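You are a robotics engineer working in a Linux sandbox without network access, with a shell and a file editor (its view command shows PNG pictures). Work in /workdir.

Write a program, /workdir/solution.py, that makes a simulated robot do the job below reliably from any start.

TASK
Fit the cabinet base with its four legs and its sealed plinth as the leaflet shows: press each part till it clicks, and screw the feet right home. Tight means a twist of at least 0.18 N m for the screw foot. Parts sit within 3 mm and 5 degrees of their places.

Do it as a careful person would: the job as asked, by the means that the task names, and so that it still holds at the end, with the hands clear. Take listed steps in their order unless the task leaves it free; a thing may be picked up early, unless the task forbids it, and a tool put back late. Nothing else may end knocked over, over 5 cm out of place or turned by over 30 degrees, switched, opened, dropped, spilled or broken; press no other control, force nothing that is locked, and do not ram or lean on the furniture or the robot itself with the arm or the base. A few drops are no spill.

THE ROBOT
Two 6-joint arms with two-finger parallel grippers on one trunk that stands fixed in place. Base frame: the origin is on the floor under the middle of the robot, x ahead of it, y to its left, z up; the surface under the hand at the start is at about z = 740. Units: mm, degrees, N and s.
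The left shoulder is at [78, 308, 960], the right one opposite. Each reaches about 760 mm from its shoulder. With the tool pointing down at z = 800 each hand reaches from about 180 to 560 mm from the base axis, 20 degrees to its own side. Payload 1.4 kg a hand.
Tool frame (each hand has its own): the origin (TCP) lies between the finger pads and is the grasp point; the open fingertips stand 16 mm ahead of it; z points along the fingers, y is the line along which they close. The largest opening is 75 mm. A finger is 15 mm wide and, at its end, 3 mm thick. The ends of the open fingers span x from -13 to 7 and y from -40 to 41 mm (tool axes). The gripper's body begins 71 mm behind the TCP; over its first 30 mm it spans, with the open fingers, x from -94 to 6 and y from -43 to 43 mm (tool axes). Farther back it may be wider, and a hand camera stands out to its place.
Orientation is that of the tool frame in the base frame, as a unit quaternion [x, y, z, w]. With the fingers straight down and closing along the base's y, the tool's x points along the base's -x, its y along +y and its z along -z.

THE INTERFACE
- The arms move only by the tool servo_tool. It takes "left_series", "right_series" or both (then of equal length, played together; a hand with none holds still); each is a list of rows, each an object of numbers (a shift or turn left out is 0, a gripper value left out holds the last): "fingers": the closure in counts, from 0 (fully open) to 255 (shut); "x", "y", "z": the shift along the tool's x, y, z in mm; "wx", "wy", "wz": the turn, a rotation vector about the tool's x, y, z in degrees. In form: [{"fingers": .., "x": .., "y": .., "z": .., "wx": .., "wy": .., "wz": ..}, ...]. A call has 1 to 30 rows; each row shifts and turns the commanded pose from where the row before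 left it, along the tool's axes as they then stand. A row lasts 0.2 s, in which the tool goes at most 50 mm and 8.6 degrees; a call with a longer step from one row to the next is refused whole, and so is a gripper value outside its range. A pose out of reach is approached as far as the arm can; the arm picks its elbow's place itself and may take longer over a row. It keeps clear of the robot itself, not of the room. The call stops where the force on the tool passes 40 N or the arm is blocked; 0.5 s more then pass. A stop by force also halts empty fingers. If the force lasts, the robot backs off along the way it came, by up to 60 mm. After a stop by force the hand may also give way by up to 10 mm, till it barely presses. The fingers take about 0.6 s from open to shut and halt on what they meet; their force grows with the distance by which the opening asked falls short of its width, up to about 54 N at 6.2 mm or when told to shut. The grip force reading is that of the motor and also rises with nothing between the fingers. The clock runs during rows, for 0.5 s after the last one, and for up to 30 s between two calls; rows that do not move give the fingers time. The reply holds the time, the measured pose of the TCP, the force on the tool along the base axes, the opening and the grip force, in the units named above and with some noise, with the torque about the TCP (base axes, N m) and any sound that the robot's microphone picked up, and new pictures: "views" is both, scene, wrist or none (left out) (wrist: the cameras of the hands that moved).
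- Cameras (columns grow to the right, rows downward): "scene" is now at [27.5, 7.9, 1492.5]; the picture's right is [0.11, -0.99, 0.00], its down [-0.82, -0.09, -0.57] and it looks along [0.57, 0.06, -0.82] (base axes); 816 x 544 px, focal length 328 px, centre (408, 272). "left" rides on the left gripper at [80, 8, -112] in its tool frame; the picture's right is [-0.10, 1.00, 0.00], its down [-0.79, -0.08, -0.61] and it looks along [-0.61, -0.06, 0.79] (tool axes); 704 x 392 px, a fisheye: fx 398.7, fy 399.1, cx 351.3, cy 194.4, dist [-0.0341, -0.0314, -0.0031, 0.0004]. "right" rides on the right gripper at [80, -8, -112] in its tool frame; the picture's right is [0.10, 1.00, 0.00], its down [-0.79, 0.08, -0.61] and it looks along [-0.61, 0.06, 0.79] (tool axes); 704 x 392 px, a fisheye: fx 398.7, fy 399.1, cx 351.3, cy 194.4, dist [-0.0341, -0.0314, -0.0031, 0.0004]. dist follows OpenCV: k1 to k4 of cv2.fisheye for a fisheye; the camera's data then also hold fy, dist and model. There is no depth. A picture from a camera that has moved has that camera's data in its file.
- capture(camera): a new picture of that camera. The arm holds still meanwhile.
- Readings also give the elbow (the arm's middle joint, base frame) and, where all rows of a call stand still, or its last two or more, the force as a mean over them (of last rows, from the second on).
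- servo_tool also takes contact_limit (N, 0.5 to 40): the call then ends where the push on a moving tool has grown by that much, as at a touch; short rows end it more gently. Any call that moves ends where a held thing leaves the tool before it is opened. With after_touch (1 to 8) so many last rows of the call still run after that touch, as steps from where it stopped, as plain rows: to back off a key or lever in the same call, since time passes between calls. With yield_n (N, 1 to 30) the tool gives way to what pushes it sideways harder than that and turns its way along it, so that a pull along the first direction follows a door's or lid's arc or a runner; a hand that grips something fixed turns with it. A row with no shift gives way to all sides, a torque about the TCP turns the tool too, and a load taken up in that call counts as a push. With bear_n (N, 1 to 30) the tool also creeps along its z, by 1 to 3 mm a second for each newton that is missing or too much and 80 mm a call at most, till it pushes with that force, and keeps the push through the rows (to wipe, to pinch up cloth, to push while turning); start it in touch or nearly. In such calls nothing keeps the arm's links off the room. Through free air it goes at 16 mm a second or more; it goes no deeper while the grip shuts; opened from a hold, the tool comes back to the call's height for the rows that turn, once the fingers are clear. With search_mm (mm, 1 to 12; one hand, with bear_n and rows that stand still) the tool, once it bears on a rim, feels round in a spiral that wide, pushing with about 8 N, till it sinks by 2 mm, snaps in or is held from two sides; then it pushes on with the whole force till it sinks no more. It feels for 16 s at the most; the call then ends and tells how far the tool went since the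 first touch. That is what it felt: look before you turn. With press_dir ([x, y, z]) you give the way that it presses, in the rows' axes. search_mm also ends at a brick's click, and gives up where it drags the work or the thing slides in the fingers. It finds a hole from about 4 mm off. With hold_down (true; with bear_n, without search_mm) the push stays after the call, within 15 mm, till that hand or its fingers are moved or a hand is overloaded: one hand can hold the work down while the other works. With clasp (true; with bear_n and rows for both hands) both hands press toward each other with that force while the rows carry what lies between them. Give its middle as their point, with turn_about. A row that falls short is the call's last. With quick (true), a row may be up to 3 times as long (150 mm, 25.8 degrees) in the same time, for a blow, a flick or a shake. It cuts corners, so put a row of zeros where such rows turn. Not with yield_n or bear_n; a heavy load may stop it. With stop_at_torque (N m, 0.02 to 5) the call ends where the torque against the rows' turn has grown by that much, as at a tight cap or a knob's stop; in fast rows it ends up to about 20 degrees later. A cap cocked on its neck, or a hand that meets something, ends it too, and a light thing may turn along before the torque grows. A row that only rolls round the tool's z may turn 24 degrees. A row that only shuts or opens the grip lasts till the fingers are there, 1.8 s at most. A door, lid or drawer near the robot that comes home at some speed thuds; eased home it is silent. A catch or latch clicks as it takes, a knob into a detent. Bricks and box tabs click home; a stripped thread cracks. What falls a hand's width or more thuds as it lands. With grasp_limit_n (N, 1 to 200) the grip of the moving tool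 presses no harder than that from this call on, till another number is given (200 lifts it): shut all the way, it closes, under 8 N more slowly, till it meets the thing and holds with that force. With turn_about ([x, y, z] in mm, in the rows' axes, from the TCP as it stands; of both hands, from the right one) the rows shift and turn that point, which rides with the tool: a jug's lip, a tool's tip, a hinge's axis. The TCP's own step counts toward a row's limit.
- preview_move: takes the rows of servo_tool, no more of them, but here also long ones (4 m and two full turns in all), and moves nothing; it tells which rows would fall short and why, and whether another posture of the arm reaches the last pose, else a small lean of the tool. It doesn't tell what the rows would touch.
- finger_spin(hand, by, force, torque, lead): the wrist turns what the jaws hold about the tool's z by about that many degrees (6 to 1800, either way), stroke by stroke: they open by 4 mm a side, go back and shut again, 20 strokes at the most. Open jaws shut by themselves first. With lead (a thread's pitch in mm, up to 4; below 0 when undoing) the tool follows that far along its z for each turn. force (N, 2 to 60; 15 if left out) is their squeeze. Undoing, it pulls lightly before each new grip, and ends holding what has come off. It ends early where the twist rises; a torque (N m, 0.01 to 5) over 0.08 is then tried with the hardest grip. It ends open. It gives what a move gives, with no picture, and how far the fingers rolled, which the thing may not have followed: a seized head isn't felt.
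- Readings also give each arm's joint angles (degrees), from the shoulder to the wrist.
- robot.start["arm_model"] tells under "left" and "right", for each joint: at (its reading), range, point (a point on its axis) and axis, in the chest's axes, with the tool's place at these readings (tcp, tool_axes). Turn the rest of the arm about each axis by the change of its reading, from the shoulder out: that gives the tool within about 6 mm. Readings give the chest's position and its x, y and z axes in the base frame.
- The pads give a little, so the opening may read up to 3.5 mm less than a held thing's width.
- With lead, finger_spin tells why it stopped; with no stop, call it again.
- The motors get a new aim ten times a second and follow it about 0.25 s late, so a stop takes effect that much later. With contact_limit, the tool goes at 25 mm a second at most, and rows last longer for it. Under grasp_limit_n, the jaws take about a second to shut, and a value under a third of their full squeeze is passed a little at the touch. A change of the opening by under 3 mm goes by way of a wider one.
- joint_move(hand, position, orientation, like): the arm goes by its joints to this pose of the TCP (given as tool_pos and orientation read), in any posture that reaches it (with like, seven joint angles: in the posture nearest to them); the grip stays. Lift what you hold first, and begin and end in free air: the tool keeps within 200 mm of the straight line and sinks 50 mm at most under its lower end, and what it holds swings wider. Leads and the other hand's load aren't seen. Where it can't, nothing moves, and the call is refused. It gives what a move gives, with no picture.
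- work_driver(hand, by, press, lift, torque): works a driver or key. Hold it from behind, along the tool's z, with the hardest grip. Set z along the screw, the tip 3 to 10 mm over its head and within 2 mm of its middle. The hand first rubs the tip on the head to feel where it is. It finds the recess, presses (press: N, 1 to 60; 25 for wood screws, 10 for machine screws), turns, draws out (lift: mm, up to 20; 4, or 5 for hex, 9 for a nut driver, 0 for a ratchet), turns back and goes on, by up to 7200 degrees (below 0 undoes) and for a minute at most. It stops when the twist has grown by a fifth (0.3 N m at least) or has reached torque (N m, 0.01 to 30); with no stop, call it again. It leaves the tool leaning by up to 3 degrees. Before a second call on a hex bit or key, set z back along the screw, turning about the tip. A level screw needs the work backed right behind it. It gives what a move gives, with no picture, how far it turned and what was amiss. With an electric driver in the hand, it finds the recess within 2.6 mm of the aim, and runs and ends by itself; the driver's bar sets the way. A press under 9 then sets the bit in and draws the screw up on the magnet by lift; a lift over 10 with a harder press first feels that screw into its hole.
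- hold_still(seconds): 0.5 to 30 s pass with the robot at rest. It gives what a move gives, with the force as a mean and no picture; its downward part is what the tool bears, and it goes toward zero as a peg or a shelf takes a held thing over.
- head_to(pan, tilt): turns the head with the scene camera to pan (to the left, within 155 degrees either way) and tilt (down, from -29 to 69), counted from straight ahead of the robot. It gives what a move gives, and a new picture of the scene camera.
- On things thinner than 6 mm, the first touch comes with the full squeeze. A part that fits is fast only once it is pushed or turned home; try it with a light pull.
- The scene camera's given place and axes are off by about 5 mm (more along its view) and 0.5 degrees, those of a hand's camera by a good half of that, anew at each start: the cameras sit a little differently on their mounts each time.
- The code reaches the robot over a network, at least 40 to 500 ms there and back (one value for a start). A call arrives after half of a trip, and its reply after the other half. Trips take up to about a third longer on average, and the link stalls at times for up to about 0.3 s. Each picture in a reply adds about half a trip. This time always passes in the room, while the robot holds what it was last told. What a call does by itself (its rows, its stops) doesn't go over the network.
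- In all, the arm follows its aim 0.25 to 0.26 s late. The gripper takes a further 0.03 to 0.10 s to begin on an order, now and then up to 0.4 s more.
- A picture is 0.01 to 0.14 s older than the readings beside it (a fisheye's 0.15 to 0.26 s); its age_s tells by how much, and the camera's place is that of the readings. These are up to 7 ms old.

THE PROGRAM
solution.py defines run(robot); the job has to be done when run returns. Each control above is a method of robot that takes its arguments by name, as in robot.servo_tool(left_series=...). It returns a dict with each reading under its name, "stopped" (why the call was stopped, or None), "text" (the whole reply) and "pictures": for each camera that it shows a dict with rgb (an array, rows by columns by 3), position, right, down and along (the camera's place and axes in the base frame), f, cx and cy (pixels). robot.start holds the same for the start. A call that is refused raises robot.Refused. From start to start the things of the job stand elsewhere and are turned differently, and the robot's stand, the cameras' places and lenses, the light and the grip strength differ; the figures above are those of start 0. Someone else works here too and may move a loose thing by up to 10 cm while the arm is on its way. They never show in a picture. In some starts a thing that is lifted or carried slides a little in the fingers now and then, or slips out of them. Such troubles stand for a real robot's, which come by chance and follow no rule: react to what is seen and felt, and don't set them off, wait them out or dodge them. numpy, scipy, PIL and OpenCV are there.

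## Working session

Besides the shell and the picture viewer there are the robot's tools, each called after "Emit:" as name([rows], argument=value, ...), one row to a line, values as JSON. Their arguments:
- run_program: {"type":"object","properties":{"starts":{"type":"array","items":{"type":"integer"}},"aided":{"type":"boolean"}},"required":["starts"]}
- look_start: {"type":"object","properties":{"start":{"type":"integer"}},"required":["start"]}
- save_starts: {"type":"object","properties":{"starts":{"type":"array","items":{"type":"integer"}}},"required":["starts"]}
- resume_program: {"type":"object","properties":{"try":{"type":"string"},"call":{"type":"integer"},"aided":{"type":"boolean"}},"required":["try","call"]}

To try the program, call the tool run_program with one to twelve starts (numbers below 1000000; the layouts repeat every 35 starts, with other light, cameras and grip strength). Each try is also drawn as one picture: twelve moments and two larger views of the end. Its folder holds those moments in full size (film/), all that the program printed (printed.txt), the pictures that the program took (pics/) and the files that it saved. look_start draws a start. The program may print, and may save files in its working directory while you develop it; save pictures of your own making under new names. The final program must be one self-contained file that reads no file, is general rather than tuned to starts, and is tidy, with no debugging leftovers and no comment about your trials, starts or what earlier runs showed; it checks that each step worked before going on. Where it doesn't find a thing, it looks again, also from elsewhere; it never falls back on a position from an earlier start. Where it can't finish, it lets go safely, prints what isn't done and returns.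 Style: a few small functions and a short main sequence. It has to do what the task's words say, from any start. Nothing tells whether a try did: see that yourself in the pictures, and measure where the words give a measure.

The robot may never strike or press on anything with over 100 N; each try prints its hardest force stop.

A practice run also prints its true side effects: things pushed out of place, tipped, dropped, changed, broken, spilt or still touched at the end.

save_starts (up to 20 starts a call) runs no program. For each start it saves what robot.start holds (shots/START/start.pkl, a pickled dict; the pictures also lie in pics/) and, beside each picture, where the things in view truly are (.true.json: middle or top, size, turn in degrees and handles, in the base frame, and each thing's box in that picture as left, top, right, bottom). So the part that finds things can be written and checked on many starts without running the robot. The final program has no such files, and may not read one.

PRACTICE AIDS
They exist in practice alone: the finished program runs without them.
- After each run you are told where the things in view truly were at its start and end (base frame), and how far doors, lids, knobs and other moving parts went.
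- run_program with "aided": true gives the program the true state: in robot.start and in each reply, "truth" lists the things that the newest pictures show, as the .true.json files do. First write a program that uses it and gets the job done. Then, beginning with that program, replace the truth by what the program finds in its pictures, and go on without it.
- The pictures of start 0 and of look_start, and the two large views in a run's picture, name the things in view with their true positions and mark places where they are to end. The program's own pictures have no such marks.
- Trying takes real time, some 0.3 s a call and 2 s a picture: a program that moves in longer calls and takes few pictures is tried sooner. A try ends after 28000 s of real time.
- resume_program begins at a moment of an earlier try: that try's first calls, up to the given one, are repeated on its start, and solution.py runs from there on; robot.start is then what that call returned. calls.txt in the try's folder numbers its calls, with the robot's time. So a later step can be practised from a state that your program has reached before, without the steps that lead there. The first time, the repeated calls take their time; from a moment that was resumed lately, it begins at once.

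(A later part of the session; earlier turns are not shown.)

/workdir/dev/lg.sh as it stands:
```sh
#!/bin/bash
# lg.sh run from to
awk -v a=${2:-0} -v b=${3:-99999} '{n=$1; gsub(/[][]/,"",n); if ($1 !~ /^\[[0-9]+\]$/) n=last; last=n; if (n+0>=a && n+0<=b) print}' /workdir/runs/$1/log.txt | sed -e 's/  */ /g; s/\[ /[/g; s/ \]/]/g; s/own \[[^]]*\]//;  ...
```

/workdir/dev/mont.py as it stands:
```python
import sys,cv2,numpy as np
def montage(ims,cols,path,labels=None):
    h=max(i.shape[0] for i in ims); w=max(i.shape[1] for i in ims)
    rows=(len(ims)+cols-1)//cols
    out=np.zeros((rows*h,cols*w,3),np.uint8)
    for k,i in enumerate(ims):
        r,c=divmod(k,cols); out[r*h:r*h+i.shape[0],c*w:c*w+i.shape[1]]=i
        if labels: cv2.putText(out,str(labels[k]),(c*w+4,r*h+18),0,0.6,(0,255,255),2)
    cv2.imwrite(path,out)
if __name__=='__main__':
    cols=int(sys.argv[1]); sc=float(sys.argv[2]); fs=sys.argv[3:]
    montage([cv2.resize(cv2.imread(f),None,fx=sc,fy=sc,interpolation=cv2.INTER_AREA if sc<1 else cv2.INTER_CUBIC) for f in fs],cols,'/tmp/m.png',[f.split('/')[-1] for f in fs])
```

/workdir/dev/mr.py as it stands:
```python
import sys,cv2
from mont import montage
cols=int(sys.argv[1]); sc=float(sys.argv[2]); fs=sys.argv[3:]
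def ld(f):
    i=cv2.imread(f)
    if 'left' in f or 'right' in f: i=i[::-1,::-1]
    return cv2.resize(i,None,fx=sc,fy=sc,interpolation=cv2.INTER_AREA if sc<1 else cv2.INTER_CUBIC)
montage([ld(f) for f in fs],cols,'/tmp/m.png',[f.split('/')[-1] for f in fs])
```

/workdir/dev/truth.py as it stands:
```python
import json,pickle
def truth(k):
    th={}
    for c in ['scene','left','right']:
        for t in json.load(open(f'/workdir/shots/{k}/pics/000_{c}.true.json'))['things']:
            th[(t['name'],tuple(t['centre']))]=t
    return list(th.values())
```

```bash
cd /workdir; W=150 dev/lg.sh 027_start3 805 830 | cut -c1-140; cd runs; ls 027_start3/d08[12]* | tr '\n' ' '; python3 ../dev/mr.py 2 1 027_start3/pics/814_right.png 027_start3/pics/82[0-4]_right.png 027_start3/pics/869_right.png
```

```text
[810] looked right 2 113 4 [0. 0.]
[811] hooks [np.float64(-1.38), np.float64(1.54)]
[811] long plinth board 0.78 [-0.2 -0. -178.3 381.3 -459.4 788.7]
[812] == t 1842.4 cpu 206 home 14
[812] choose plinth board [[25]] [30] [47] (0,)
[812] plan plinth board right [0. 93.3] pitch 0 [0. -0. 37.] 16
[814] pick plinth board right [381.3 -459.4 788.7] 0 0.72 [-0.3 -0. -0.3 1.5 1.2 0.3]
[817] grip 15.9 [-0.1 0.3 0.1 2.3 0.3 2.2]
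[822] panel 0.67 85 [-0. 0. -0.2 -0.2 1. -0.1]
[822] inhand 0.91 [0.5 -0.9 0.1 0.9 0.2 -0.3] 15.9
[823] poised [1.3 1.3 0.9] rot [0.1 0.1 -0.1] F [-0.3 0. -2.2] [([418, -75, 825], -88, 2)]
[825] panel 0.73 103 [-0.1 -0.1 0.1 -0. 0.3 -0.2]
[825] inhand 0.68 [-0.1 -0.1 -0. 0.7 -0.1 0.3] 15.9
[825] poised [-0.6 -0.5 1.1] rot [0. 0. -0.3] F [0.2 0.2 -2.5] [([417, -75, 825], -88, 2)]
[827] panel 0.72 103 [0. 0. 0. -0.1 -0.2 -0.2]
[827] inhand 0.68 [0. 0.2 0.1 0.7 -0. 0.2] 15.9
[827] poised [-0.2 -0.2 -0.4] rot [0.1 0.4 0.1] F [0.6 -0.2 -3.] [([417, -74, 823], -88, 2)]
[828] dip 0 [-0.8 -0.8 9.] rot [0.1 0.4 0.1] F [-0.9 0.1 -2.] 
[829] bear 0 [-4.8 -3.3 0.8] rot [-0.9 -0.3 0.1] F [0.8 -0.1 -1.] 
027_start3/d0814_p.jpg 027_start3/d0822_h0.jpg 027_start3/d0822_t.jpg 027_start3/d0825_h0.jpg 027_start3/d0825_t.jpg 027_start3/d0827_h0.jpg 027_start3/d0827_t.jpg [ WARN:0@0.008] global loadsave.cpp:275 findDecoder imread_('027_start3/pics/814_right.png'): can't open/read file: check file path/integrity
Traceback (most recent call last):
  File "/workdir/runs/../dev/mr.py", line 8, in <module>
    montage([ld(f) for f in fs],cols,'/tmp/m.png',[f.split('/')[-1] for f in fs])
             ~~^^^
  File "/workdir/runs/../dev/mr.py", line 6, in ld
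    if 'left' in f or 'right' in f: i=i[::-1,::-1]
                                      ~^^^^^^^^^^^
TypeError: 'NoneType' object is not subscriptable
```

View /tmp/m.png

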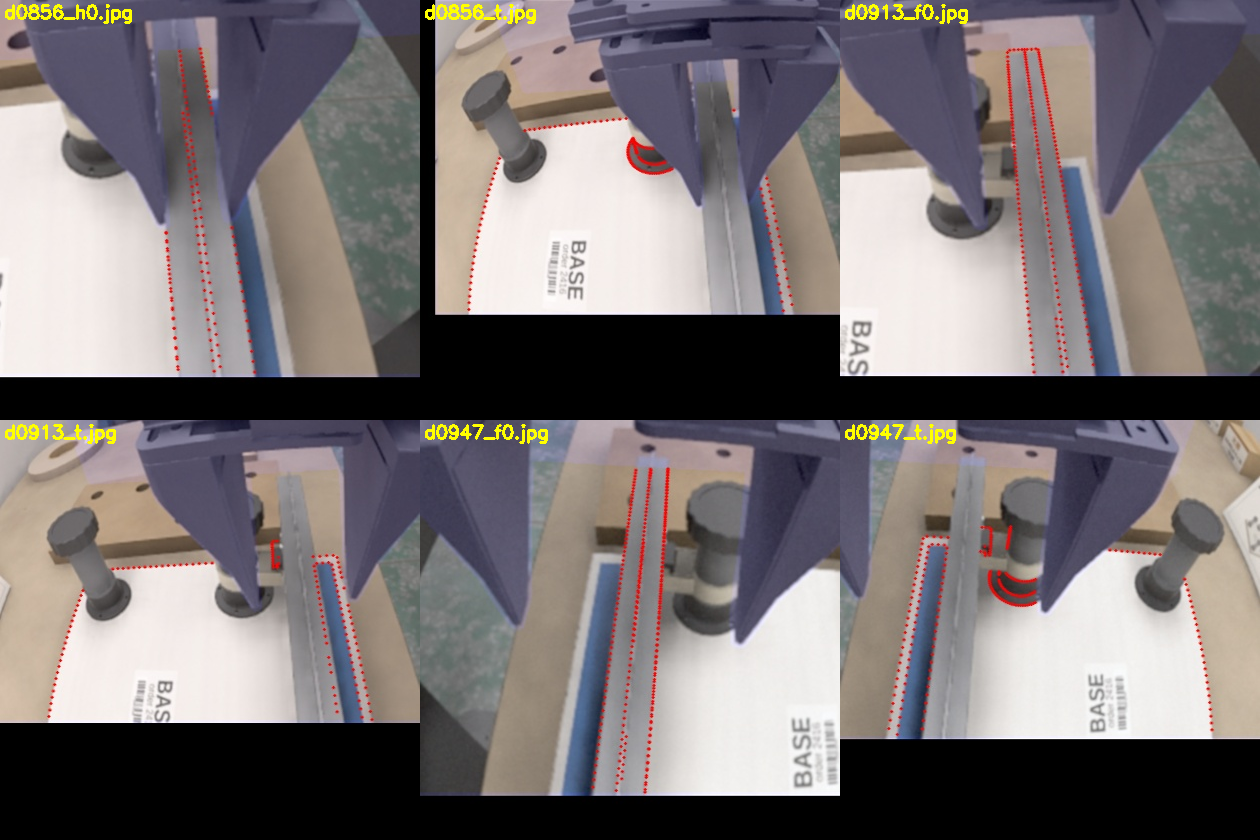

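```bash
cd /workdir/runs; ls 027_start3/pics | grep png | sed -n '165,190p' | tr '\n' ' '; cat ../dev/lib.py ../dev/ds.py; python3 ../dev/mr.py 3 1 027_start3/d0814_p.jpg 027_start3/d0822_h0.jpg 027_start3/d0822_t.jpg 027_start3/d0825_h0.jpg 027_start3/d0825_t.jpg 027_start3/d0869_f0.jpg
```

```text
647_scene.png 651_left.png 656_left.png 658_left.png 661_left.png 663_left.png 670_right.png 674_left.png 675_right.png 677_left.png 678_right.png 689_scene.png 694_left.png 703_left.png 714_left.png 722_left.png 730_left.png 738_left.png 749_left.png 762_scene.png 765_left.png 770_left.png 772_left.png 774_left.png 776_left.png 785_scene.png import glob,sys,pickle,json,os
os.environ['OMP_NUM_THREADS']='1'; os.environ['OPENBLAS_NUM_THREADS']='1'
sys.path.insert(0,'/workdir/dev')
for _f in sorted(glob.glob('/workdir/src/*.py')): exec(compile(open(_f).read(),_f,'exec'))
from mont import montage
np.set_printoptions(precision=2,suppress=True,linewidth=200)
def loadpic(f):
    d=json.load(open(f[:-4]+'.json')); d['rgb']=cv2.imread(f)[...,::-1]; return View(d)
def draw(view,items,size=300,gamma=.6,pad=1.25,flip=True,screens=()):
    px=[view.project(seen_edges(view,s,T,screens)[:,:3]) for s,T in items]
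    a=np.vstack(px)
    if not len(a): a=np.array([[0,0],[700,390.]])
    c=(a.min(0)+a.max(0))/2; r=max(10,(a.max(0)-a.min(0)).max()/2*pad); k=size/2/r*(-1 if flip and view.lens is not None else 1)
    M=np.array([[k,0,size/2-k*c[0]],[0,k,size/2-k*c[1]]])
    im=(view.rgb[...,::-1]/255)**gamma*255; im[view.free<.5,0]+=40
    im=np.ascontiguousarray(np.clip(cv2.warpAffine(np.float32(im),M,(size,size),flags=cv2.INTER_CUBIC),0,255).astype(np.uint8))
    for p,col in zip(px,[(0,0,255),(0,255,0),(255,255,0),(0,255,255)]*9):
        for u in p@M[:,:2].T+M[:,2]: cv2.circle(im,tuple(int(x*8) for x in u),7,col,-1,cv2.LINE_AA,3)
    return im
class FakeRobot:
    def __init__(s,k): s.start=pickle.load(open(f'/workdir/shots/{k}/start.pkl','rb'))
def runviews(R):
    L,V=pickle.load(open(R+'/log.pkl','rb'))
    fs=sorted([f for f in glob.glob(R+'/pics/*.png') if 'scene' not in f and not os.path.basename(f).startswith('000')],key=lambda f:int(os.path.basename(f).split('_')[0]))
    fs=fs[-len(V):]
    for f,v in zip(fs,V): v['f']=f
    return L,V
def getview(v,arm=None):
    w=loadpic(v['f']); w.q=v['q']; w.n=v['n']
    if arm: arm.register(w,v['w'])
    return w
def replay(R,side):
    """yield (call no, aim, q, reply) by integrating rows"""
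    k=int(R.split('start')[1].split('_')[0]); L,V=pickle.load(open(R+'/log.pkl','rb')); a=Arm(FakeRobot(k),side); T=a.frames(a.q)[-1]
    for i,(n,kk,r) in enumerate(L):
        if n=='servo_tool' and side+'_series' in kk:
            for row in kk[side+'_series']: T=T@twist([row.get(c,0) for c in ('wx','wy','wz','x','y','z')])
            a.read(r); yield i+1,a.joints_for(T),a.q.copy(),r,a
def loadbench(statefile):
    S=pickle.load(open(statefile,'rb')); k=int(statefile.split('start')[1].split('/')[0].split('_')[0]); b=Bench(FakeRobot(k%35)); sh={s.name:s for s in globals().values() if isinstance(s,Shape)}
    b.things=[mkthing(sh[n],T,f) for n,T,f in S['things']]; b.panel=[t for t in b.things if t.shape is PANEL][0]; b.scene_error=S['scene_error']; b.__dict__.update(S.get('extra',{}))
    for a,d in zip(b.arms,S['arms']):
        a.__dict__.update(d); a.held=None if d['held'] is None else b.things[d['held']]
    return b
def viewsof(R,b):
    L,V=runviews(R); D={v['n']:v for v in V}
    return (lambda n: getview(D[n],b.arms[D[n]['side']=='right'])),D
def show(*a,**k): pass
def mkthing(s,T,f):
    if not isinstance(f,tuple): f=(np.eye(4) if s is PANEL else None,False)
    return Thing(s,T,f[0] if f[0] is None or s is PANEL else min(SEATS[s],key=lambda x:apart(x,f[0])),f[1])
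from lib import *
import lib,time
from truth import truth
KS=[3,4,10,12,19,22,24,28,29,30,31,34]
SH={s.name:s for s in (SOCKET,TUBE,FOOT,CLIP,BOARD,STRIP)}; SH['plinth seal']=STRIP
def load(k,run='024'):
    R=f'/workdir/runs/{run}_start{k}'; b=loadbench(sorted(glob.glob(R+'/state*.pkl'))[0])
    f=sorted(glob.glob(R+'/pics/*scene.png'))[2]
    def sc_():
        v=loadpic(f); v.T=v.T@b.scene_error; [a.hide_in(v) for a in b.arms]; v.hide(STAND.points,4); return v
    for a in b.arms: a.q=READY+[75*a.outward,0,0,0,0,0]
    b.scene=sc_; p=lib.park; lib.park=lambda *a:0; sc=overview(b); lib.park=p
    get,D=viewsof(R,b); V=[get(n) for n in sorted(D)]
    for v in V: v.side=D[v.n]['side']
    return b,sc,V[:20],V[20:]
```

View /tmp/m.png

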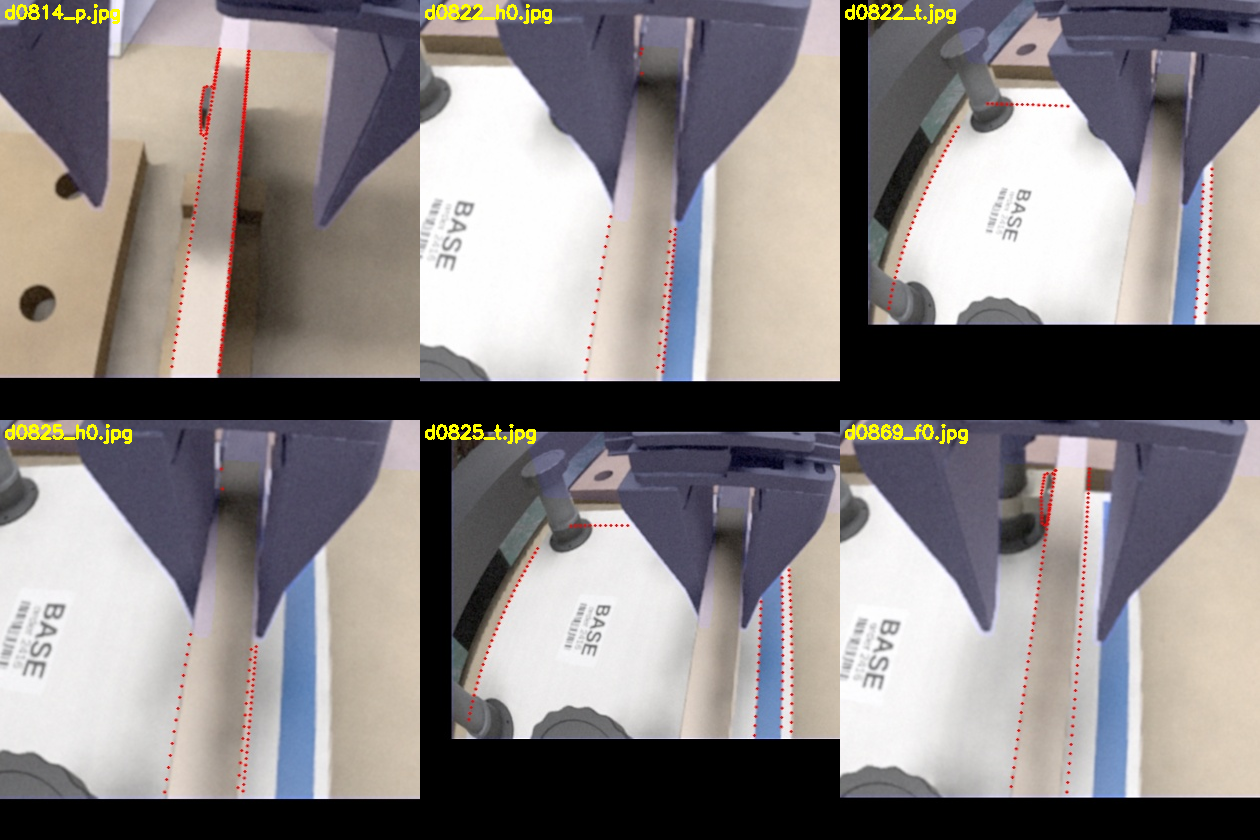

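```bash
cd /workdir; for a in "30 355 357" "31 834 846" "1 640 652" "1 740 748"; do set -- $a; echo "== $1"; W=130 dev/lg.sh 027_start$1 $2 $3 | grep -v "wind\|\['run"; done; cd runs;  python3 ../dev/mr.py 3 1 027_start30/d0357_t.jpg 027_start31/d084[34]_t.jpg 027_start1/d0652_t.jpg 027_start1/d0748_t.jpg 027_start31/d083*_p.jpg
```

```text
== 30
[355] inhand 0.58 [0.4 0.8 0.3 -0.7 0.6 -0.5] 37.7
[357] panel 0.28 359 [-0.2 0.1 0. 0.9 0.9 -0.1]
[357] Setback: the panel is not where it was
== 31
[834] == t 1700.2 cpu 173 home 15
[834] choose sealing strip [[112]] [28] [29] (0,)
[834] plan sealing strip left [0. 93.3] pitch 10 [81.6 0. 9.9] 20
[836] pick sealing strip left [383.4 414.5 747.6] 0 0.73 [0.1 -0.1 -0.1 3.7 -2.1 0.4]
[839] grip 19.7 [-0.1 -0.1 0.1 -0.4 -0.2 -1.2]
[842] watch [44.6 30.6 -33.7 77. -16.1 38.4] 24599101.23176928 [-0.9 -8. 6.]
[844] panel 0.42 165 [-0. 0.4 -0. 1.4 -6.4 -2.4]
[844] Setback: the panel is not where it was
== 1
[640] panel 0.73 326 [0. 0.1 0.1 -0.2 0.2 0.]
[640] inhand 0.72 [-0.1 -0. -0. 0. -0. -0.] 49.8
[640] poised [-0.4 0.1 -0.1] rot [-0.2 0.1 0.1] F [-0.6 0. 0.2] [([228, 62, 868], -139, 2)]
[641] dip 1 [-0.2 -0.5 17.9] rot [-0.1 -0.1 0.] F [0.3 -0.5 2.9] 
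[642] bear 1 [-0. -0.4 16.9] rot [-0. -0.1 0.] F [1.8 -1.5 7.] 
[643] turned [-0.4 -0.4 16.2] rot [0.2 -0.3 -39.5] F [1. -1.8 2.] 
[645] pulled [-0.5 0.2 16.7] rot [0.1 -0.2 -39.5] F [-0.3 1. -6.7] [([228, 62, 859], -178, 0)]
[649] panel moved 0.5756541248157163 [0.1 -0.1 -0. 29.6 -0.4 -0.3]
[650] == t 1507.1 cpu 162 home 12
[650] stroke left 230.0 180.0
[652] panel 0.35 329 [-0. 0.1 0.1 -1. 1.4 0.6]
[652] Setback: the panel is not where it was
== 1
[743] panel moved 0.7270515687035864 [0.2 0.2 0.3 -1.2 -18.2 0.2]
[744] == t 1735.3 cpu 169 home 13
[744] stroke left 230.0 180.0
[748] panel 0.19 199 [-0. -0. -0.1 -0.5 -4.6 -0.3]
[748] Setback: the panel is not where it was
```

View /tmp/m.png

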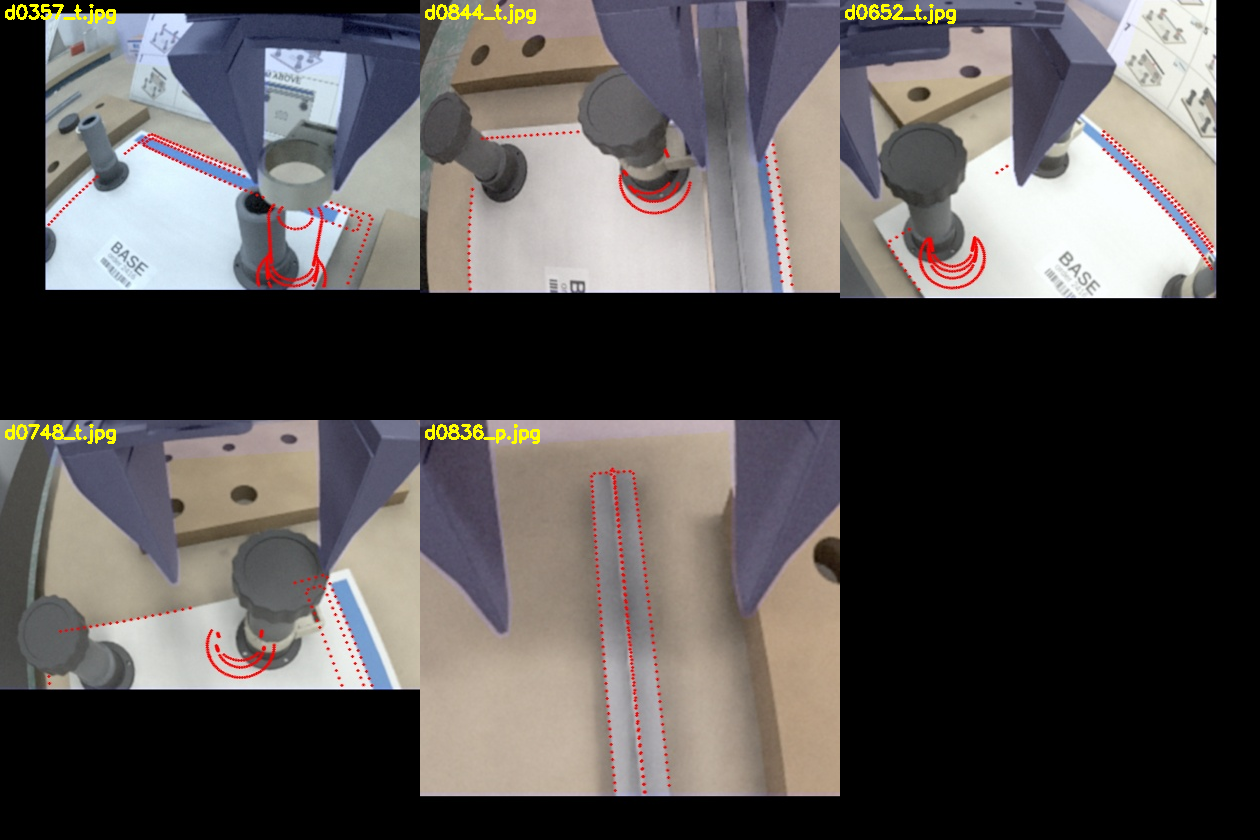

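```bash
cd /workdir; cat src/c_views.py src/d_arm.py
```

```text
# ---------------------------------------------------------------- pictures and model fitting

def sample(image, pixels):
    if not pixels.size:
        return np.zeros(pixels.shape[:-1] + image.shape[2:])
    flat = np.float32(pixels).reshape(-1, pixels.shape[-2], 2)
    values = cv2.remap(image, flat, None, cv2.INTER_LINEAR, borderMode=cv2.BORDER_REPLICATE)
    return values.reshape(pixels.shape[:-1] + image.shape[2:])


class View:
    """A picture with its lens, the camera's pose and a mask of the pixels that can be used."""

    def __init__(self, picture):
        self.raw = picture["rgb"]
        self.focal = np.array([picture["f"], picture.get("fy", picture["f"])])
        self.centre = np.array([picture["cx"], picture["cy"]]) - 0.5
        self.lens = np.r_[picture["dist"][::-1], 1] if "dist" in picture else None
        self.T = aligned(picture["position"], np.array(picture["along"]), picture["down"])
        self.free = np.zeros(self.raw.shape[:2], np.float32)
        self.free[3:-3, 3:-3] = 1

    @property
    @lru_cache(6)
    def rgb(self):
        return cv2.GaussianBlur(np.float32(self.raw), (0, 0), 0.7)

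    def project(self, points):
        local = (np.asarray(points) - self.T[:3, 3]) @ self.T[:3, :3]
        across, depth = local[..., :2], local[..., 2:]
        if self.lens is None:
            return across / np.maximum(depth, 1) * self.focal + self.centre
        radius = norm(across, axis=-1, keepdims=True) + 1e-9
        angle = np.minimum(np.arctan2(radius, depth), 1.3)
        return across / radius * angle * np.polyval(self.lens, angle ** 2) * self.focal + self.centre

    def rays(self, pixels):
        flat = (np.asarray(pixels) - self.centre) / self.focal
        radius = norm(flat, axis=-1, keepdims=True) + 1e-9
        angle = np.arctan(radius)
        for _ in range(0 if self.lens is None else 12):
            angle = radius / np.polyval(self.lens, angle ** 2)
        return np.concatenate([flat / radius * np.sin(angle), np.cos(angle)], -1) @ self.T[:3, :3].T

    def on_level(self, pixels, height):
        """Where the pixels' rays meet a level plane."""
        rays = self.rays(pixels)
        return self.T[:3, 3] + rays * (height - self.T[2, 3]) / np.minimum(rays[..., 2:], -0.01)

    def sees(self, points):
        return sample(self.free, self.project(points)) > 0.9

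    def tones(self, bare):
        """Maps of the picture's warmth and brightness, which are 0 and 1 at points of bare table."""
        colours = sample(self.rgb, self.project(bare))[self.sees(bare)]
        table = np.median(colours if len(colours) > 9 else self.rgb[self.free > 0], 0) + 10
        red, green, blue = np.moveaxis((self.rgb + 10) / table, 2, 0)
        return (red - blue) / (red + blue), green.copy()

    @lru_cache(6)
    def slopes(self, blur):
        """The direction of the brightness gradient; its length nears 1 on a distinct edge."""
        grey = cv2.GaussianBlur(np.sqrt(self.rgb.mean(2) + 20), (0, 0), blur)
        change = np.dstack(np.gradient(grey)[::-1]) * (blur + 1)
        size = np.sqrt((change ** 2).sum(2) + 0.15 ** 2)
        return np.float32(change * (self.free / size)[..., None])

    def hide(self, points, margin):
        """Masks out the hull of some points."""
        hull = cv2.convexHull(np.int32(self.project(points).round()))
        cv2.fillConvexPoly(self.free, hull, 0)
        cv2.polylines(self.free, [hull], True, 0, 2 * margin)


def moved_edges(edges, T):
    """Edge samples carried by a pose, or by each of a stack of poses."""
    turned = [edges[:, k:k + 3] @ np.swapaxes(T[..., :3, :3], -1, -2) for k in (0, 3, 6)]
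    return np.concatenate([turned[0] + T[..., None, :3, 3], *turned[1:], 0 * turned[0][..., :1] + edges[:, 9:]], -1)


def unscreened(eye, points, screens):
    """Which of the points lie behind none of the screening things."""
    clear = np.ones(len(points), bool)
    for thing in screens:
        starts, sight, radius = carry(inv(thing.T), points), unit(eye - points) @ thing.T[:3, :3], thing.shape.radius
        near = clear & (norm(np.cross(starts, sight), axis=1) < radius)
        if near.any():
            starts, sight = starts[near], sight[near]
            skip = np.maximum(2, -(starts * sight).sum(1, keepdims=True) - radius)
            clear[near] = ~thing.shape.blocks(starts + skip * sight, sight, 2 * radius, 2 + radius / 50)
    return clear


def seen_edges(view, shape, T, screens=(), anywhere=False):
    """The shape's edge samples in the base frame, without those behind the screening things."""
    eye = view.T[:3, 3]
    edges = moved_edges(shape.edges(carry(inv(T), eye)), T)
    edges = edges[view.sees(edges[:, :3]) | anywhere]
    return edges[unscreened(eye, edges[:, :3], screens)]


def edge_pixels(view, edges):
    """The samples' pixels, with the edges' tangents and outward normals in the picture."""
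    points = edges[..., :3]
    at = view.project(points)
    along = unit(view.project(points + 0.1 * edges[..., 3:6]) - at)
    normal = along[..., ::-1] * [1, -1]
    normal[((view.project(points + 0.1 * edges[..., 6:9]) - at) * normal).sum(-1) < 0] *= -1
    return at, along, normal


def match_edges(view, edges, reach):
    """For each edge sample: its normal in the picture, the pixel of the likeliest edge along
    that normal, and how distinct that edge is (0 to 1)."""
    (at, along, normal), polarity = edge_pixels(view, edges), edges[:, 9:]
    steps = np.arange(-reach - 1.5, reach + 1.6, 0.5)
    line = at[:, None] + steps[:, None] * normal[:, None]
    colour = np.mean([sample(view.rgb, line + k * along[:, None]) for k in (-2.4, -0.8, 0.8, 2.4)], 0)
    change, steps = colour[:, 4:] - colour[:, :-4], steps[3:-3]
    size = norm(change, axis=2) / np.sqrt(colour[:, 2:-2].mean(2) + 20)
    before, here, after = size[:, :-2], size[:, 1:-1], size[:, 2:]
    peak = (here >= before) & (here > after) & (change[:, 1:-1].sum(2) * polarity >= 0)
    merit = peak * np.sqrt(here) * np.exp(-0.7 * (steps / reach) ** 2)
    pick = np.arange(len(at)), merit.argmax(1)
    bend = np.minimum(before[pick] - 2 * here[pick] + after[pick], -1e-6)
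    found = at + normal * (steps[pick[1]] + np.clip((before - after)[pick] / bend / 4, -1, 1))[:, None]
    distinct = peak[pick] * here[pick] ** 2 / (here[pick] ** 2 + 1)
    return normal, found, distinct * (sample(view.free, found) > 0.9)


def edge_slopes(view, edges, T):
    """How far (px) a twist of T moves each edge sample along its normal in the picture."""
    at, _, normal = edge_pixels(view, edges)
    moved = np.array([carry(T @ twist(step) @ inv(T), edges[:, :3]) for step in np.eye(6) * 0.01])
    return ((view.project(moved) - at) * normal).sum(2).T / 0.01


def edge_equations(view, edges, T, reach):
    """The misses (px) of the edge samples, their slopes and their weights."""
    normal, found, weight = match_edges(view, edges, reach)
    return ((view.project(edges[:, :3]) - found) * normal).sum(1), edge_slopes(view, edges, T), weight


@dataclass
class Fit:
    T: np.ndarray
    support: float           # the share of the model's edges that the pictures bear out
    count: int               # how many edge samples there were
    information: np.ndarray  # the inverse covariance of a twist of T


def fit(views, shape, T, spread, reaches=(8, 5, 3, 2), screens=(), prior=None):
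    """Fits a shape's pose to the pictures' edges.  The spread tells how far the pose may stray
    from the prior one (else from T): turns about, and shifts along, the outer axes."""
    prior = T if prior is None else prior
    axes = np.kron(np.eye(2), prior[:3, :3].T) * spread
    stiffness = inv(axes @ axes.T + np.diag([0, 0, 50 * bool(shape.rings), 0, 0, 0]))
    for reach in reaches:
        sets = [(view, seen_edges(view, shape, T, screens)) for view in views]
        sets = [edge_equations(view, edges, T, reach) for view, edges in sets if len(edges) > 11]
        if not sets:
            return Fit(T, 0.0, 0, stiffness)
        miss, slope, distinct = map(np.concatenate, zip(*sets))
        strayed, step = untwist(inv(prior) @ T), np.zeros(6)
        for scale in np.array([0.8, 0.5, 0.35, 0.3, 0.3]) * reach:
            weight = distinct / (1 + ((miss + slope @ step) / scale / 1.5) ** 2) ** 2 / (2 * scale) ** 2
            information = slope.T @ (slope * weight[:, None]) + stiffness
            step = -solve(information, slope.T @ (weight * miss) + stiffness @ strayed)
        T = T @ twist(step)
    return Fit(T, float(np.mean(distinct * np.exp(-((miss + slope @ step) / 1.3) ** 2))), len(miss), information)


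def best_fit(fits):
    return max(fits, key=lambda found: found.support)


def likeliest(views, shape, T, moves, blur, count=1, screens=()):
    """Tries small moves of a shape against pictures; gives the best scores with their poses."""
    moves, score = np.array(moves), 0
    for view in views:
        edges = seen_edges(view, shape, T, screens, anywhere=True)
        edges = edges[::1 + len(edges) // 150]
        at, along, normal = edge_pixels(view, moved_edges(edges, moves))
        slopes = sample(view.slopes(blur), at)
        across, askew = (slopes * normal).sum(2), (slopes * along).sum(2)
        score += (np.where(edges[:, 9], across * edges[:, 9], abs(across)) - abs(askew) / 2).sum(1) / (len(edges) + 1)
    return [(score[k], moves[k] @ T) for k in np.argsort(-score)[:count]]


def disc(radius, step):
    """A grid of points on a level disc."""
    steps = np.arange(-(radius // step), radius // step + 1) * step
    return np.array([(x, y, 0) for x, y in product(steps, steps) if np.hypot(x, y) <= radius + step / 2])


def slide(view, shape, T, radius, blur, screens=()):
    """Slides a shape across the picture by up to a radius (px); gives the best score and pose."""
    eye = aligned(view.T[:3, 3], T[:3, 3] - view.T[:3, 3], view.T[:3, 1])
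    moves = eye @ np.array([turn(np.degrees(swing)) for swing in disc(radius, 1.5 * blur) / view.focal[0]]) @ inv(eye)
    return likeliest([view], shape, T, moves, blur, 1, screens)[0]


# ---------------------------------------------------------------- one arm

JOINTS = [0, 1, 3, 4, 5, 6]                           # where the six joints are in the readings
UPRIGHT = np.array([0, 0, 90, 0, 90, 0])              # the readings from which angles count here
LINKS = np.array([(20, 0, 0), (0, 0, 264), (245, 0, 60), (74, 0, 0), (0, 0, 0)], float)
FLANGE = twist([0, 90, 0, 166.3, 0, -44])
STIFFNESS = np.radians([80, 80, 80, 11, 10, 10]) * 1000   # N mm a degree
SLACK = np.array([0.28, 0.7, 0.55, 0.42, 0.45, 0.42])     # lag from friction
BACKLASH = np.array([0.17, 0.05, 0, 0.02, 0.055, 0.065])
SAG = np.array([0, 0.18, 0, 0.5, 1.1, 0])                 # for each 100 mm of the hand's lever
FINGER = np.array([(16, -7, 2.5), (3, -16, 4.8), (-10, -25, 7), (-28, -40, 14),
                   (-50, -70, 23), (-62, -94, 24)])   # sections: z, x of the back edge, thickness
OPEN = 75.0
PINCH = np.array([0, 0, 9.0])    # the point of the tool that is laid on a gripped thing


def finger_corners(side, opening, sections):
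    return np.array([(x, side * (opening / 2 + y), z) for z, back, thick in sections
                     for x in np.linspace(6, back, 2 + int(-back // 12)) for y in (0, thick)])


@cache
def hand_balls(opening):
    """Balls (x, y, z, radius) that stand for the hand, in its tool frame."""
    fingers = np.vstack([finger_corners(side, opening, FINGER) for side in (-1, 1)])
    body = [(x, y, -82, 20) for x in (-12, -44, -76) for y in (-28, 0, 28)]
    return np.vstack([np.c_[fingers, np.zeros(len(fingers))], body,
                      [(-44, 0, -125, 34), (20, 0, -125, 14), (50, 0, -125, 14), (90, 0, -124, 27)]])


def rows_between(A, B):
    step = untwist(inv(A) @ B)
    count = int(max(norm(step[:3]) / 8.4, norm(step[3:]) / 48)) + 1
    marks = [twist(step * k / count) for k in range(count + 1)]
    return [dict(zip(("wx", "wy", "wz", "x", "y", "z"), untwist(inv(a) @ b).tolist()))
            for a, b in zip(marks, marks[1:])]


class Arm:
    """One arm: its calibrated kinematics, its camera, and moves that allow for joint friction."""

    def __init__(self, robot, side):
        self.robot, self.side = robot, side
        self.outward = 1 if side == "left" else -1
        self.base = np.array([60, 300 * self.outward, 960.0])
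        self.signs = np.array([-self.outward, 1, 1, 1, self.outward, -self.outward])
        ranges = np.array(robot.start["arm_model"][side]["range"])[JOINTS]
        self.limits = np.sort((ranges.T - UPRIGHT) * self.signs, 0)
        self.errors = np.zeros((4, 6))  # the joints' offsets and sags, twists of the base and the camera
        self.lean, self.play = np.zeros(6), np.zeros(6)   # taken-up friction and backlash
        self.held, self.grip, self.span = None, None, 0   # the thing in the hand, its pose there, its width
        self.clicks = 0
        self.watching = False   # whether it stands ready to look at the other hand's work
        self.read(robot.start)
        self.aim = self.q.copy()
        self.mount = inv(self.frames(self.q)[-1]) @ View(robot.start["pictures"][side]).T

    # kinematics

    def frames(self, q):
        T, frames = np.eye(4), []
        for link, axis, angle in zip([self.base, *LINKS], (Z, Y, Y, Y, Z, X), q):
            T = T @ pose(cv2.Rodrigues(axis * np.radians(angle))[0], link)
            frames.append(T)
        return np.array(frames + [T @ FLANGE])

    def jacobian(self, q, point=(0, 0, 0)):
        """How a point of the tool (mm) and the tool's turn follow each joint, per radian."""
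        frames = self.frames(q)
        axes = frames[range(6), :3, [2, 1, 1, 1, 2, 0]]
        return np.c_[np.cross(axes, carry(frames[-1], point) - frames[:6, :3, 3]), axes].T

    def sag(self, angles):
        return -(SAG + self.errors[1]) * self.jacobian(angles, (-35, 0, -100))[2] / 100

    def true_frames(self, q):
        angles = q + self.errors[0]
        mounting = shift(self.base) @ twist(self.errors[2]) @ shift(-self.base)
        return mounting @ self.frames(angles + self.sag(angles))

    def tool_at(self, q):
        return self.true_frames(q)[-1]

    def camera_at(self, q):
        return self.tool_at(q) @ twist(self.errors[3]) @ self.mount

    @property
    def tool(self):
        return self.tool_at(self.q + self.play)

    def joints_for(self, T, margin=0.0):
        """The joint angles for a tool pose, or None where it is out of reach."""
        flange = inv(shift(self.base) @ twist(self.errors[2])) @ T @ inv(FLANGE)
        wrist = flange[:3, 3]
        plane = turn(Z * heading(wrist))[:3, :3].T
        wrist, (ahead, across, _) = plane @ wrist, (plane @ flange[:3, :3]).T
        pitch, yaw = np.degrees([np.arctan2(-ahead[2], ahead[0]), np.arcsin(ahead[1] * 0.999999)])
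        pitch = wrapped(pitch - 45) + 45
        across = (turn(Y * pitch) @ turn(Z * yaw))[:3, :3].T @ across
        span = wrist - LINKS[0] - turn(Y * pitch)[:3, :3] @ LINKS[3]
        upper, fore, length = norm(LINKS[1]), norm(LINKS[2]), norm(span)
        if not 100 < length < upper + fore - 1 - 2.5 * margin:
            return None
        rise = heading(span[::2])
        lift = np.degrees(np.arccos((upper ** 2 + length ** 2 - fore ** 2) / (2 * upper * length)))
        droop = np.degrees(np.arccos((fore ** 2 + length ** 2 - upper ** 2) / (2 * fore * length)))
        shoulder, forearm = 90 - rise - lift, droop - rise + heading(LINKS[2, ::2])
        angles = np.array([-heading(plane[:, 0]), shoulder, forearm - shoulder, pitch - forearm,
                           yaw, heading(across[1:])])
        q = angles - self.errors[0] - self.sag(angles)
        return q if ((q > self.limits[0] + margin) & (q < self.limits[1] - margin)).all() else None

    def reach(self, T):
        q = self.joints_for(T)
        if q is None:
            raise Setback(f"out of the {self.side} arm's reach")
        return q

    def line(self, A, B, step=10.0, margin=0.0):
        """The joint angles along a straight move of the tool, or None."""
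        way = untwist(inv(A) @ B)
        count = int(max(norm(way[3:]), 3 * norm(way[:3])) / step) + 1
        path = [self.joints_for(A @ twist(way * (k + 1) / count), margin) for k in range(count)]
        return None if any(q is None for q in path) else path

    def balls(self, q, opening):
        frames = self.true_frames(q)
        hand, (elbow, wrist, knuckle) = hand_balls(round(opening)), frames[2:5, :3, 3]
        links = np.vstack([np.linspace(elbow, wrist, 5), knuckle, knuckle + 40 * frames[4, :3, 2]])
        return np.vstack([np.c_[carry(frames[-1], hand[:, :3]), hand[:, 3]], np.c_[links, [42] * 7]])

    # talking to the robot

    def read(self, reply):
        q = (np.array(reply[self.side + "_joint angles"])[JOINTS] - UPRIGHT) * self.signs
        slope = np.radians(self.jacobian(q)[:3])
        miss = reply[self.side + "_tool_pos"] - self.frames(q)[-1, :3, 3]
        self.q = q + slope.T @ solve(slope @ slope.T + 12 * np.eye(3), miss)
        self.width = reply[self.side + "_grip_width"]
        self.force = np.array(reply.get(self.side + "_mean force", reply[self.side + "_force"]))
        self.torque = np.array(reply[self.side + "_torque"])
        self.clicks += any(sound in reply["text"] for sound in ("snap", "click")) - ("pop" in reply["text"])

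    def send(self, aims, opening=None, rest=1, **options):
        """Leads the command through these joint angles, one to a row."""
        poses = [self.frames(aim)[-1] for aim in [self.aim, *aims]]
        rows = [row for A, B in zip(poses, poses[1:]) for row in rows_between(A, B)]
        rows += [{"x": 0.0} for _ in range(rest)]
        if opening is not None:
            rows[0]["fingers"] = round(255 * (1 - min(opening, OPEN) / OPEN))
        for aim in aims:
            lean = self.lean + aim - self.aim
            self.aim, self.lean = aim, np.clip(lean, -SLACK, SLACK)
            self.play = np.clip(self.play - (lean - self.lean), -BACKLASH, BACKLASH)
        for first in range(0, len(rows), 30):
            reply = self.robot.servo_tool(**{self.side + "_series": rows[first:first + 30]}, **options)
            self.read(reply)
            if reply["stopped"]:
                self.aim, self.lean = self.q.copy(), np.zeros(6)
                return reply["stopped"]
        return None

    def lead_for(self, q, point, force, torque=(0, 0, 0)):
        """How far the command has to lead for a point of the tool to exert a force and torque (N mm)."""
        return self.jacobian(q, point).T @ np.r_[force, torque] / STIFFNESS

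    def burden(self, q):
        return self.lead_for(q, self.grip[:3, 3], self.held.shape.weight * Z) if self.held else np.zeros(6)

    def follow(self, path, opening=None, load=None, **options):
        """Moves through these joint angles, each joint led by as much as friction holds it back.
        A load is a further lead that builds up against a contact; a move without one ends in
        free air, and so tells how far the robot's command has drifted."""
        aims, lean, last = [], self.lean, self.q + self.play
        for q in path:
            lean = np.clip(lean + SLACK * (q - last) / 0.1, -SLACK, SLACK)
            aims.append(q + (0 if load is None else load) + self.burden(q) + lean * (1 + BACKLASH / SLACK))
            last = q
        stopped = self.send(aims, opening, **options)
        if stopped and "stop_at_torque" not in options:
            raise Setback(f"the {self.side} arm was {stopped}")
        if load is None:
            self.aim = self.aim + 0.6 * np.clip(self.q + self.play - last, -1.5, 1.5)
        return stopped

    def move(self, T, step=10.0, opening=None, load=None):
        """Moves the tool straight to a pose, by a step (mm) a row."""
        path = self.line(self.tool, T, step)
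        if path is None:
            raise Setback(f"out of the {self.side} arm's reach")
        self.follow(path, opening, load)

    def settle(self, T, within=2.0):
        for _ in range(3):
            if apart(T, self.tool) > within:
                self.move(T)

    def hop(self, T):
        """Lifts the tool and lowers it straight to a pose.  Every joint comes in from one side,
        so that friction acts alike in each hop."""
        end = self.reach(T)
        way = 3 * (end - self.reach(shift(-5 * Z) @ T))
        detour = np.where(way < -0.02, -1, 1) * np.maximum(2 * SLACK - 0.75 * abs(way), 0)
        shares = np.linspace(1, 0, 9)[:, None]
        self.follow([end + way / 2, *(end + shares * way + np.maximum(shares - 0.25, 0) / 0.75 * detour)])

    def relax(self):
        self.send(list(np.linspace(self.aim, self.q, 3)[1:]))
        self.lean = np.zeros(6)

    def set_fingers(self, opening, **options):
        self.send([], opening, rest=2, **options)

    def look(self):
        view = View(self.robot.capture(camera=self.side)["pictures"][self.side])
        view.q = self.q + self.play
        return self.register(view, self.width)

    def hide_in(self, view):
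        """Masks this arm in another camera's view."""
        balls = self.balls(self.q, self.width)
        corners = balls[:, None, :3] + balls[:, None, 3:] * np.vstack([np.eye(3), -np.eye(3)])
        for piece in (corners[:-20], corners[-20:-7], corners[-7:]):
            view.hide(piece.reshape(-1, 3), 3)
        return view

    def register(self, view, opening, margin=3):
        """Gives a view its calibrated pose and masks the hand in it."""
        view.T, view.tool = self.camera_at(view.q), self.tool_at(view.q)
        for side, k in product((-1, 1), range(len(FINGER) - 1)):
            view.hide(carry(view.tool, finger_corners(side, opening, FINGER[k:k + 2])), margin)
        view.hide(carry(view.tool, list(product((6, -94), (-62, 0, 62), (-61, -100)))), margin)
        return view
```

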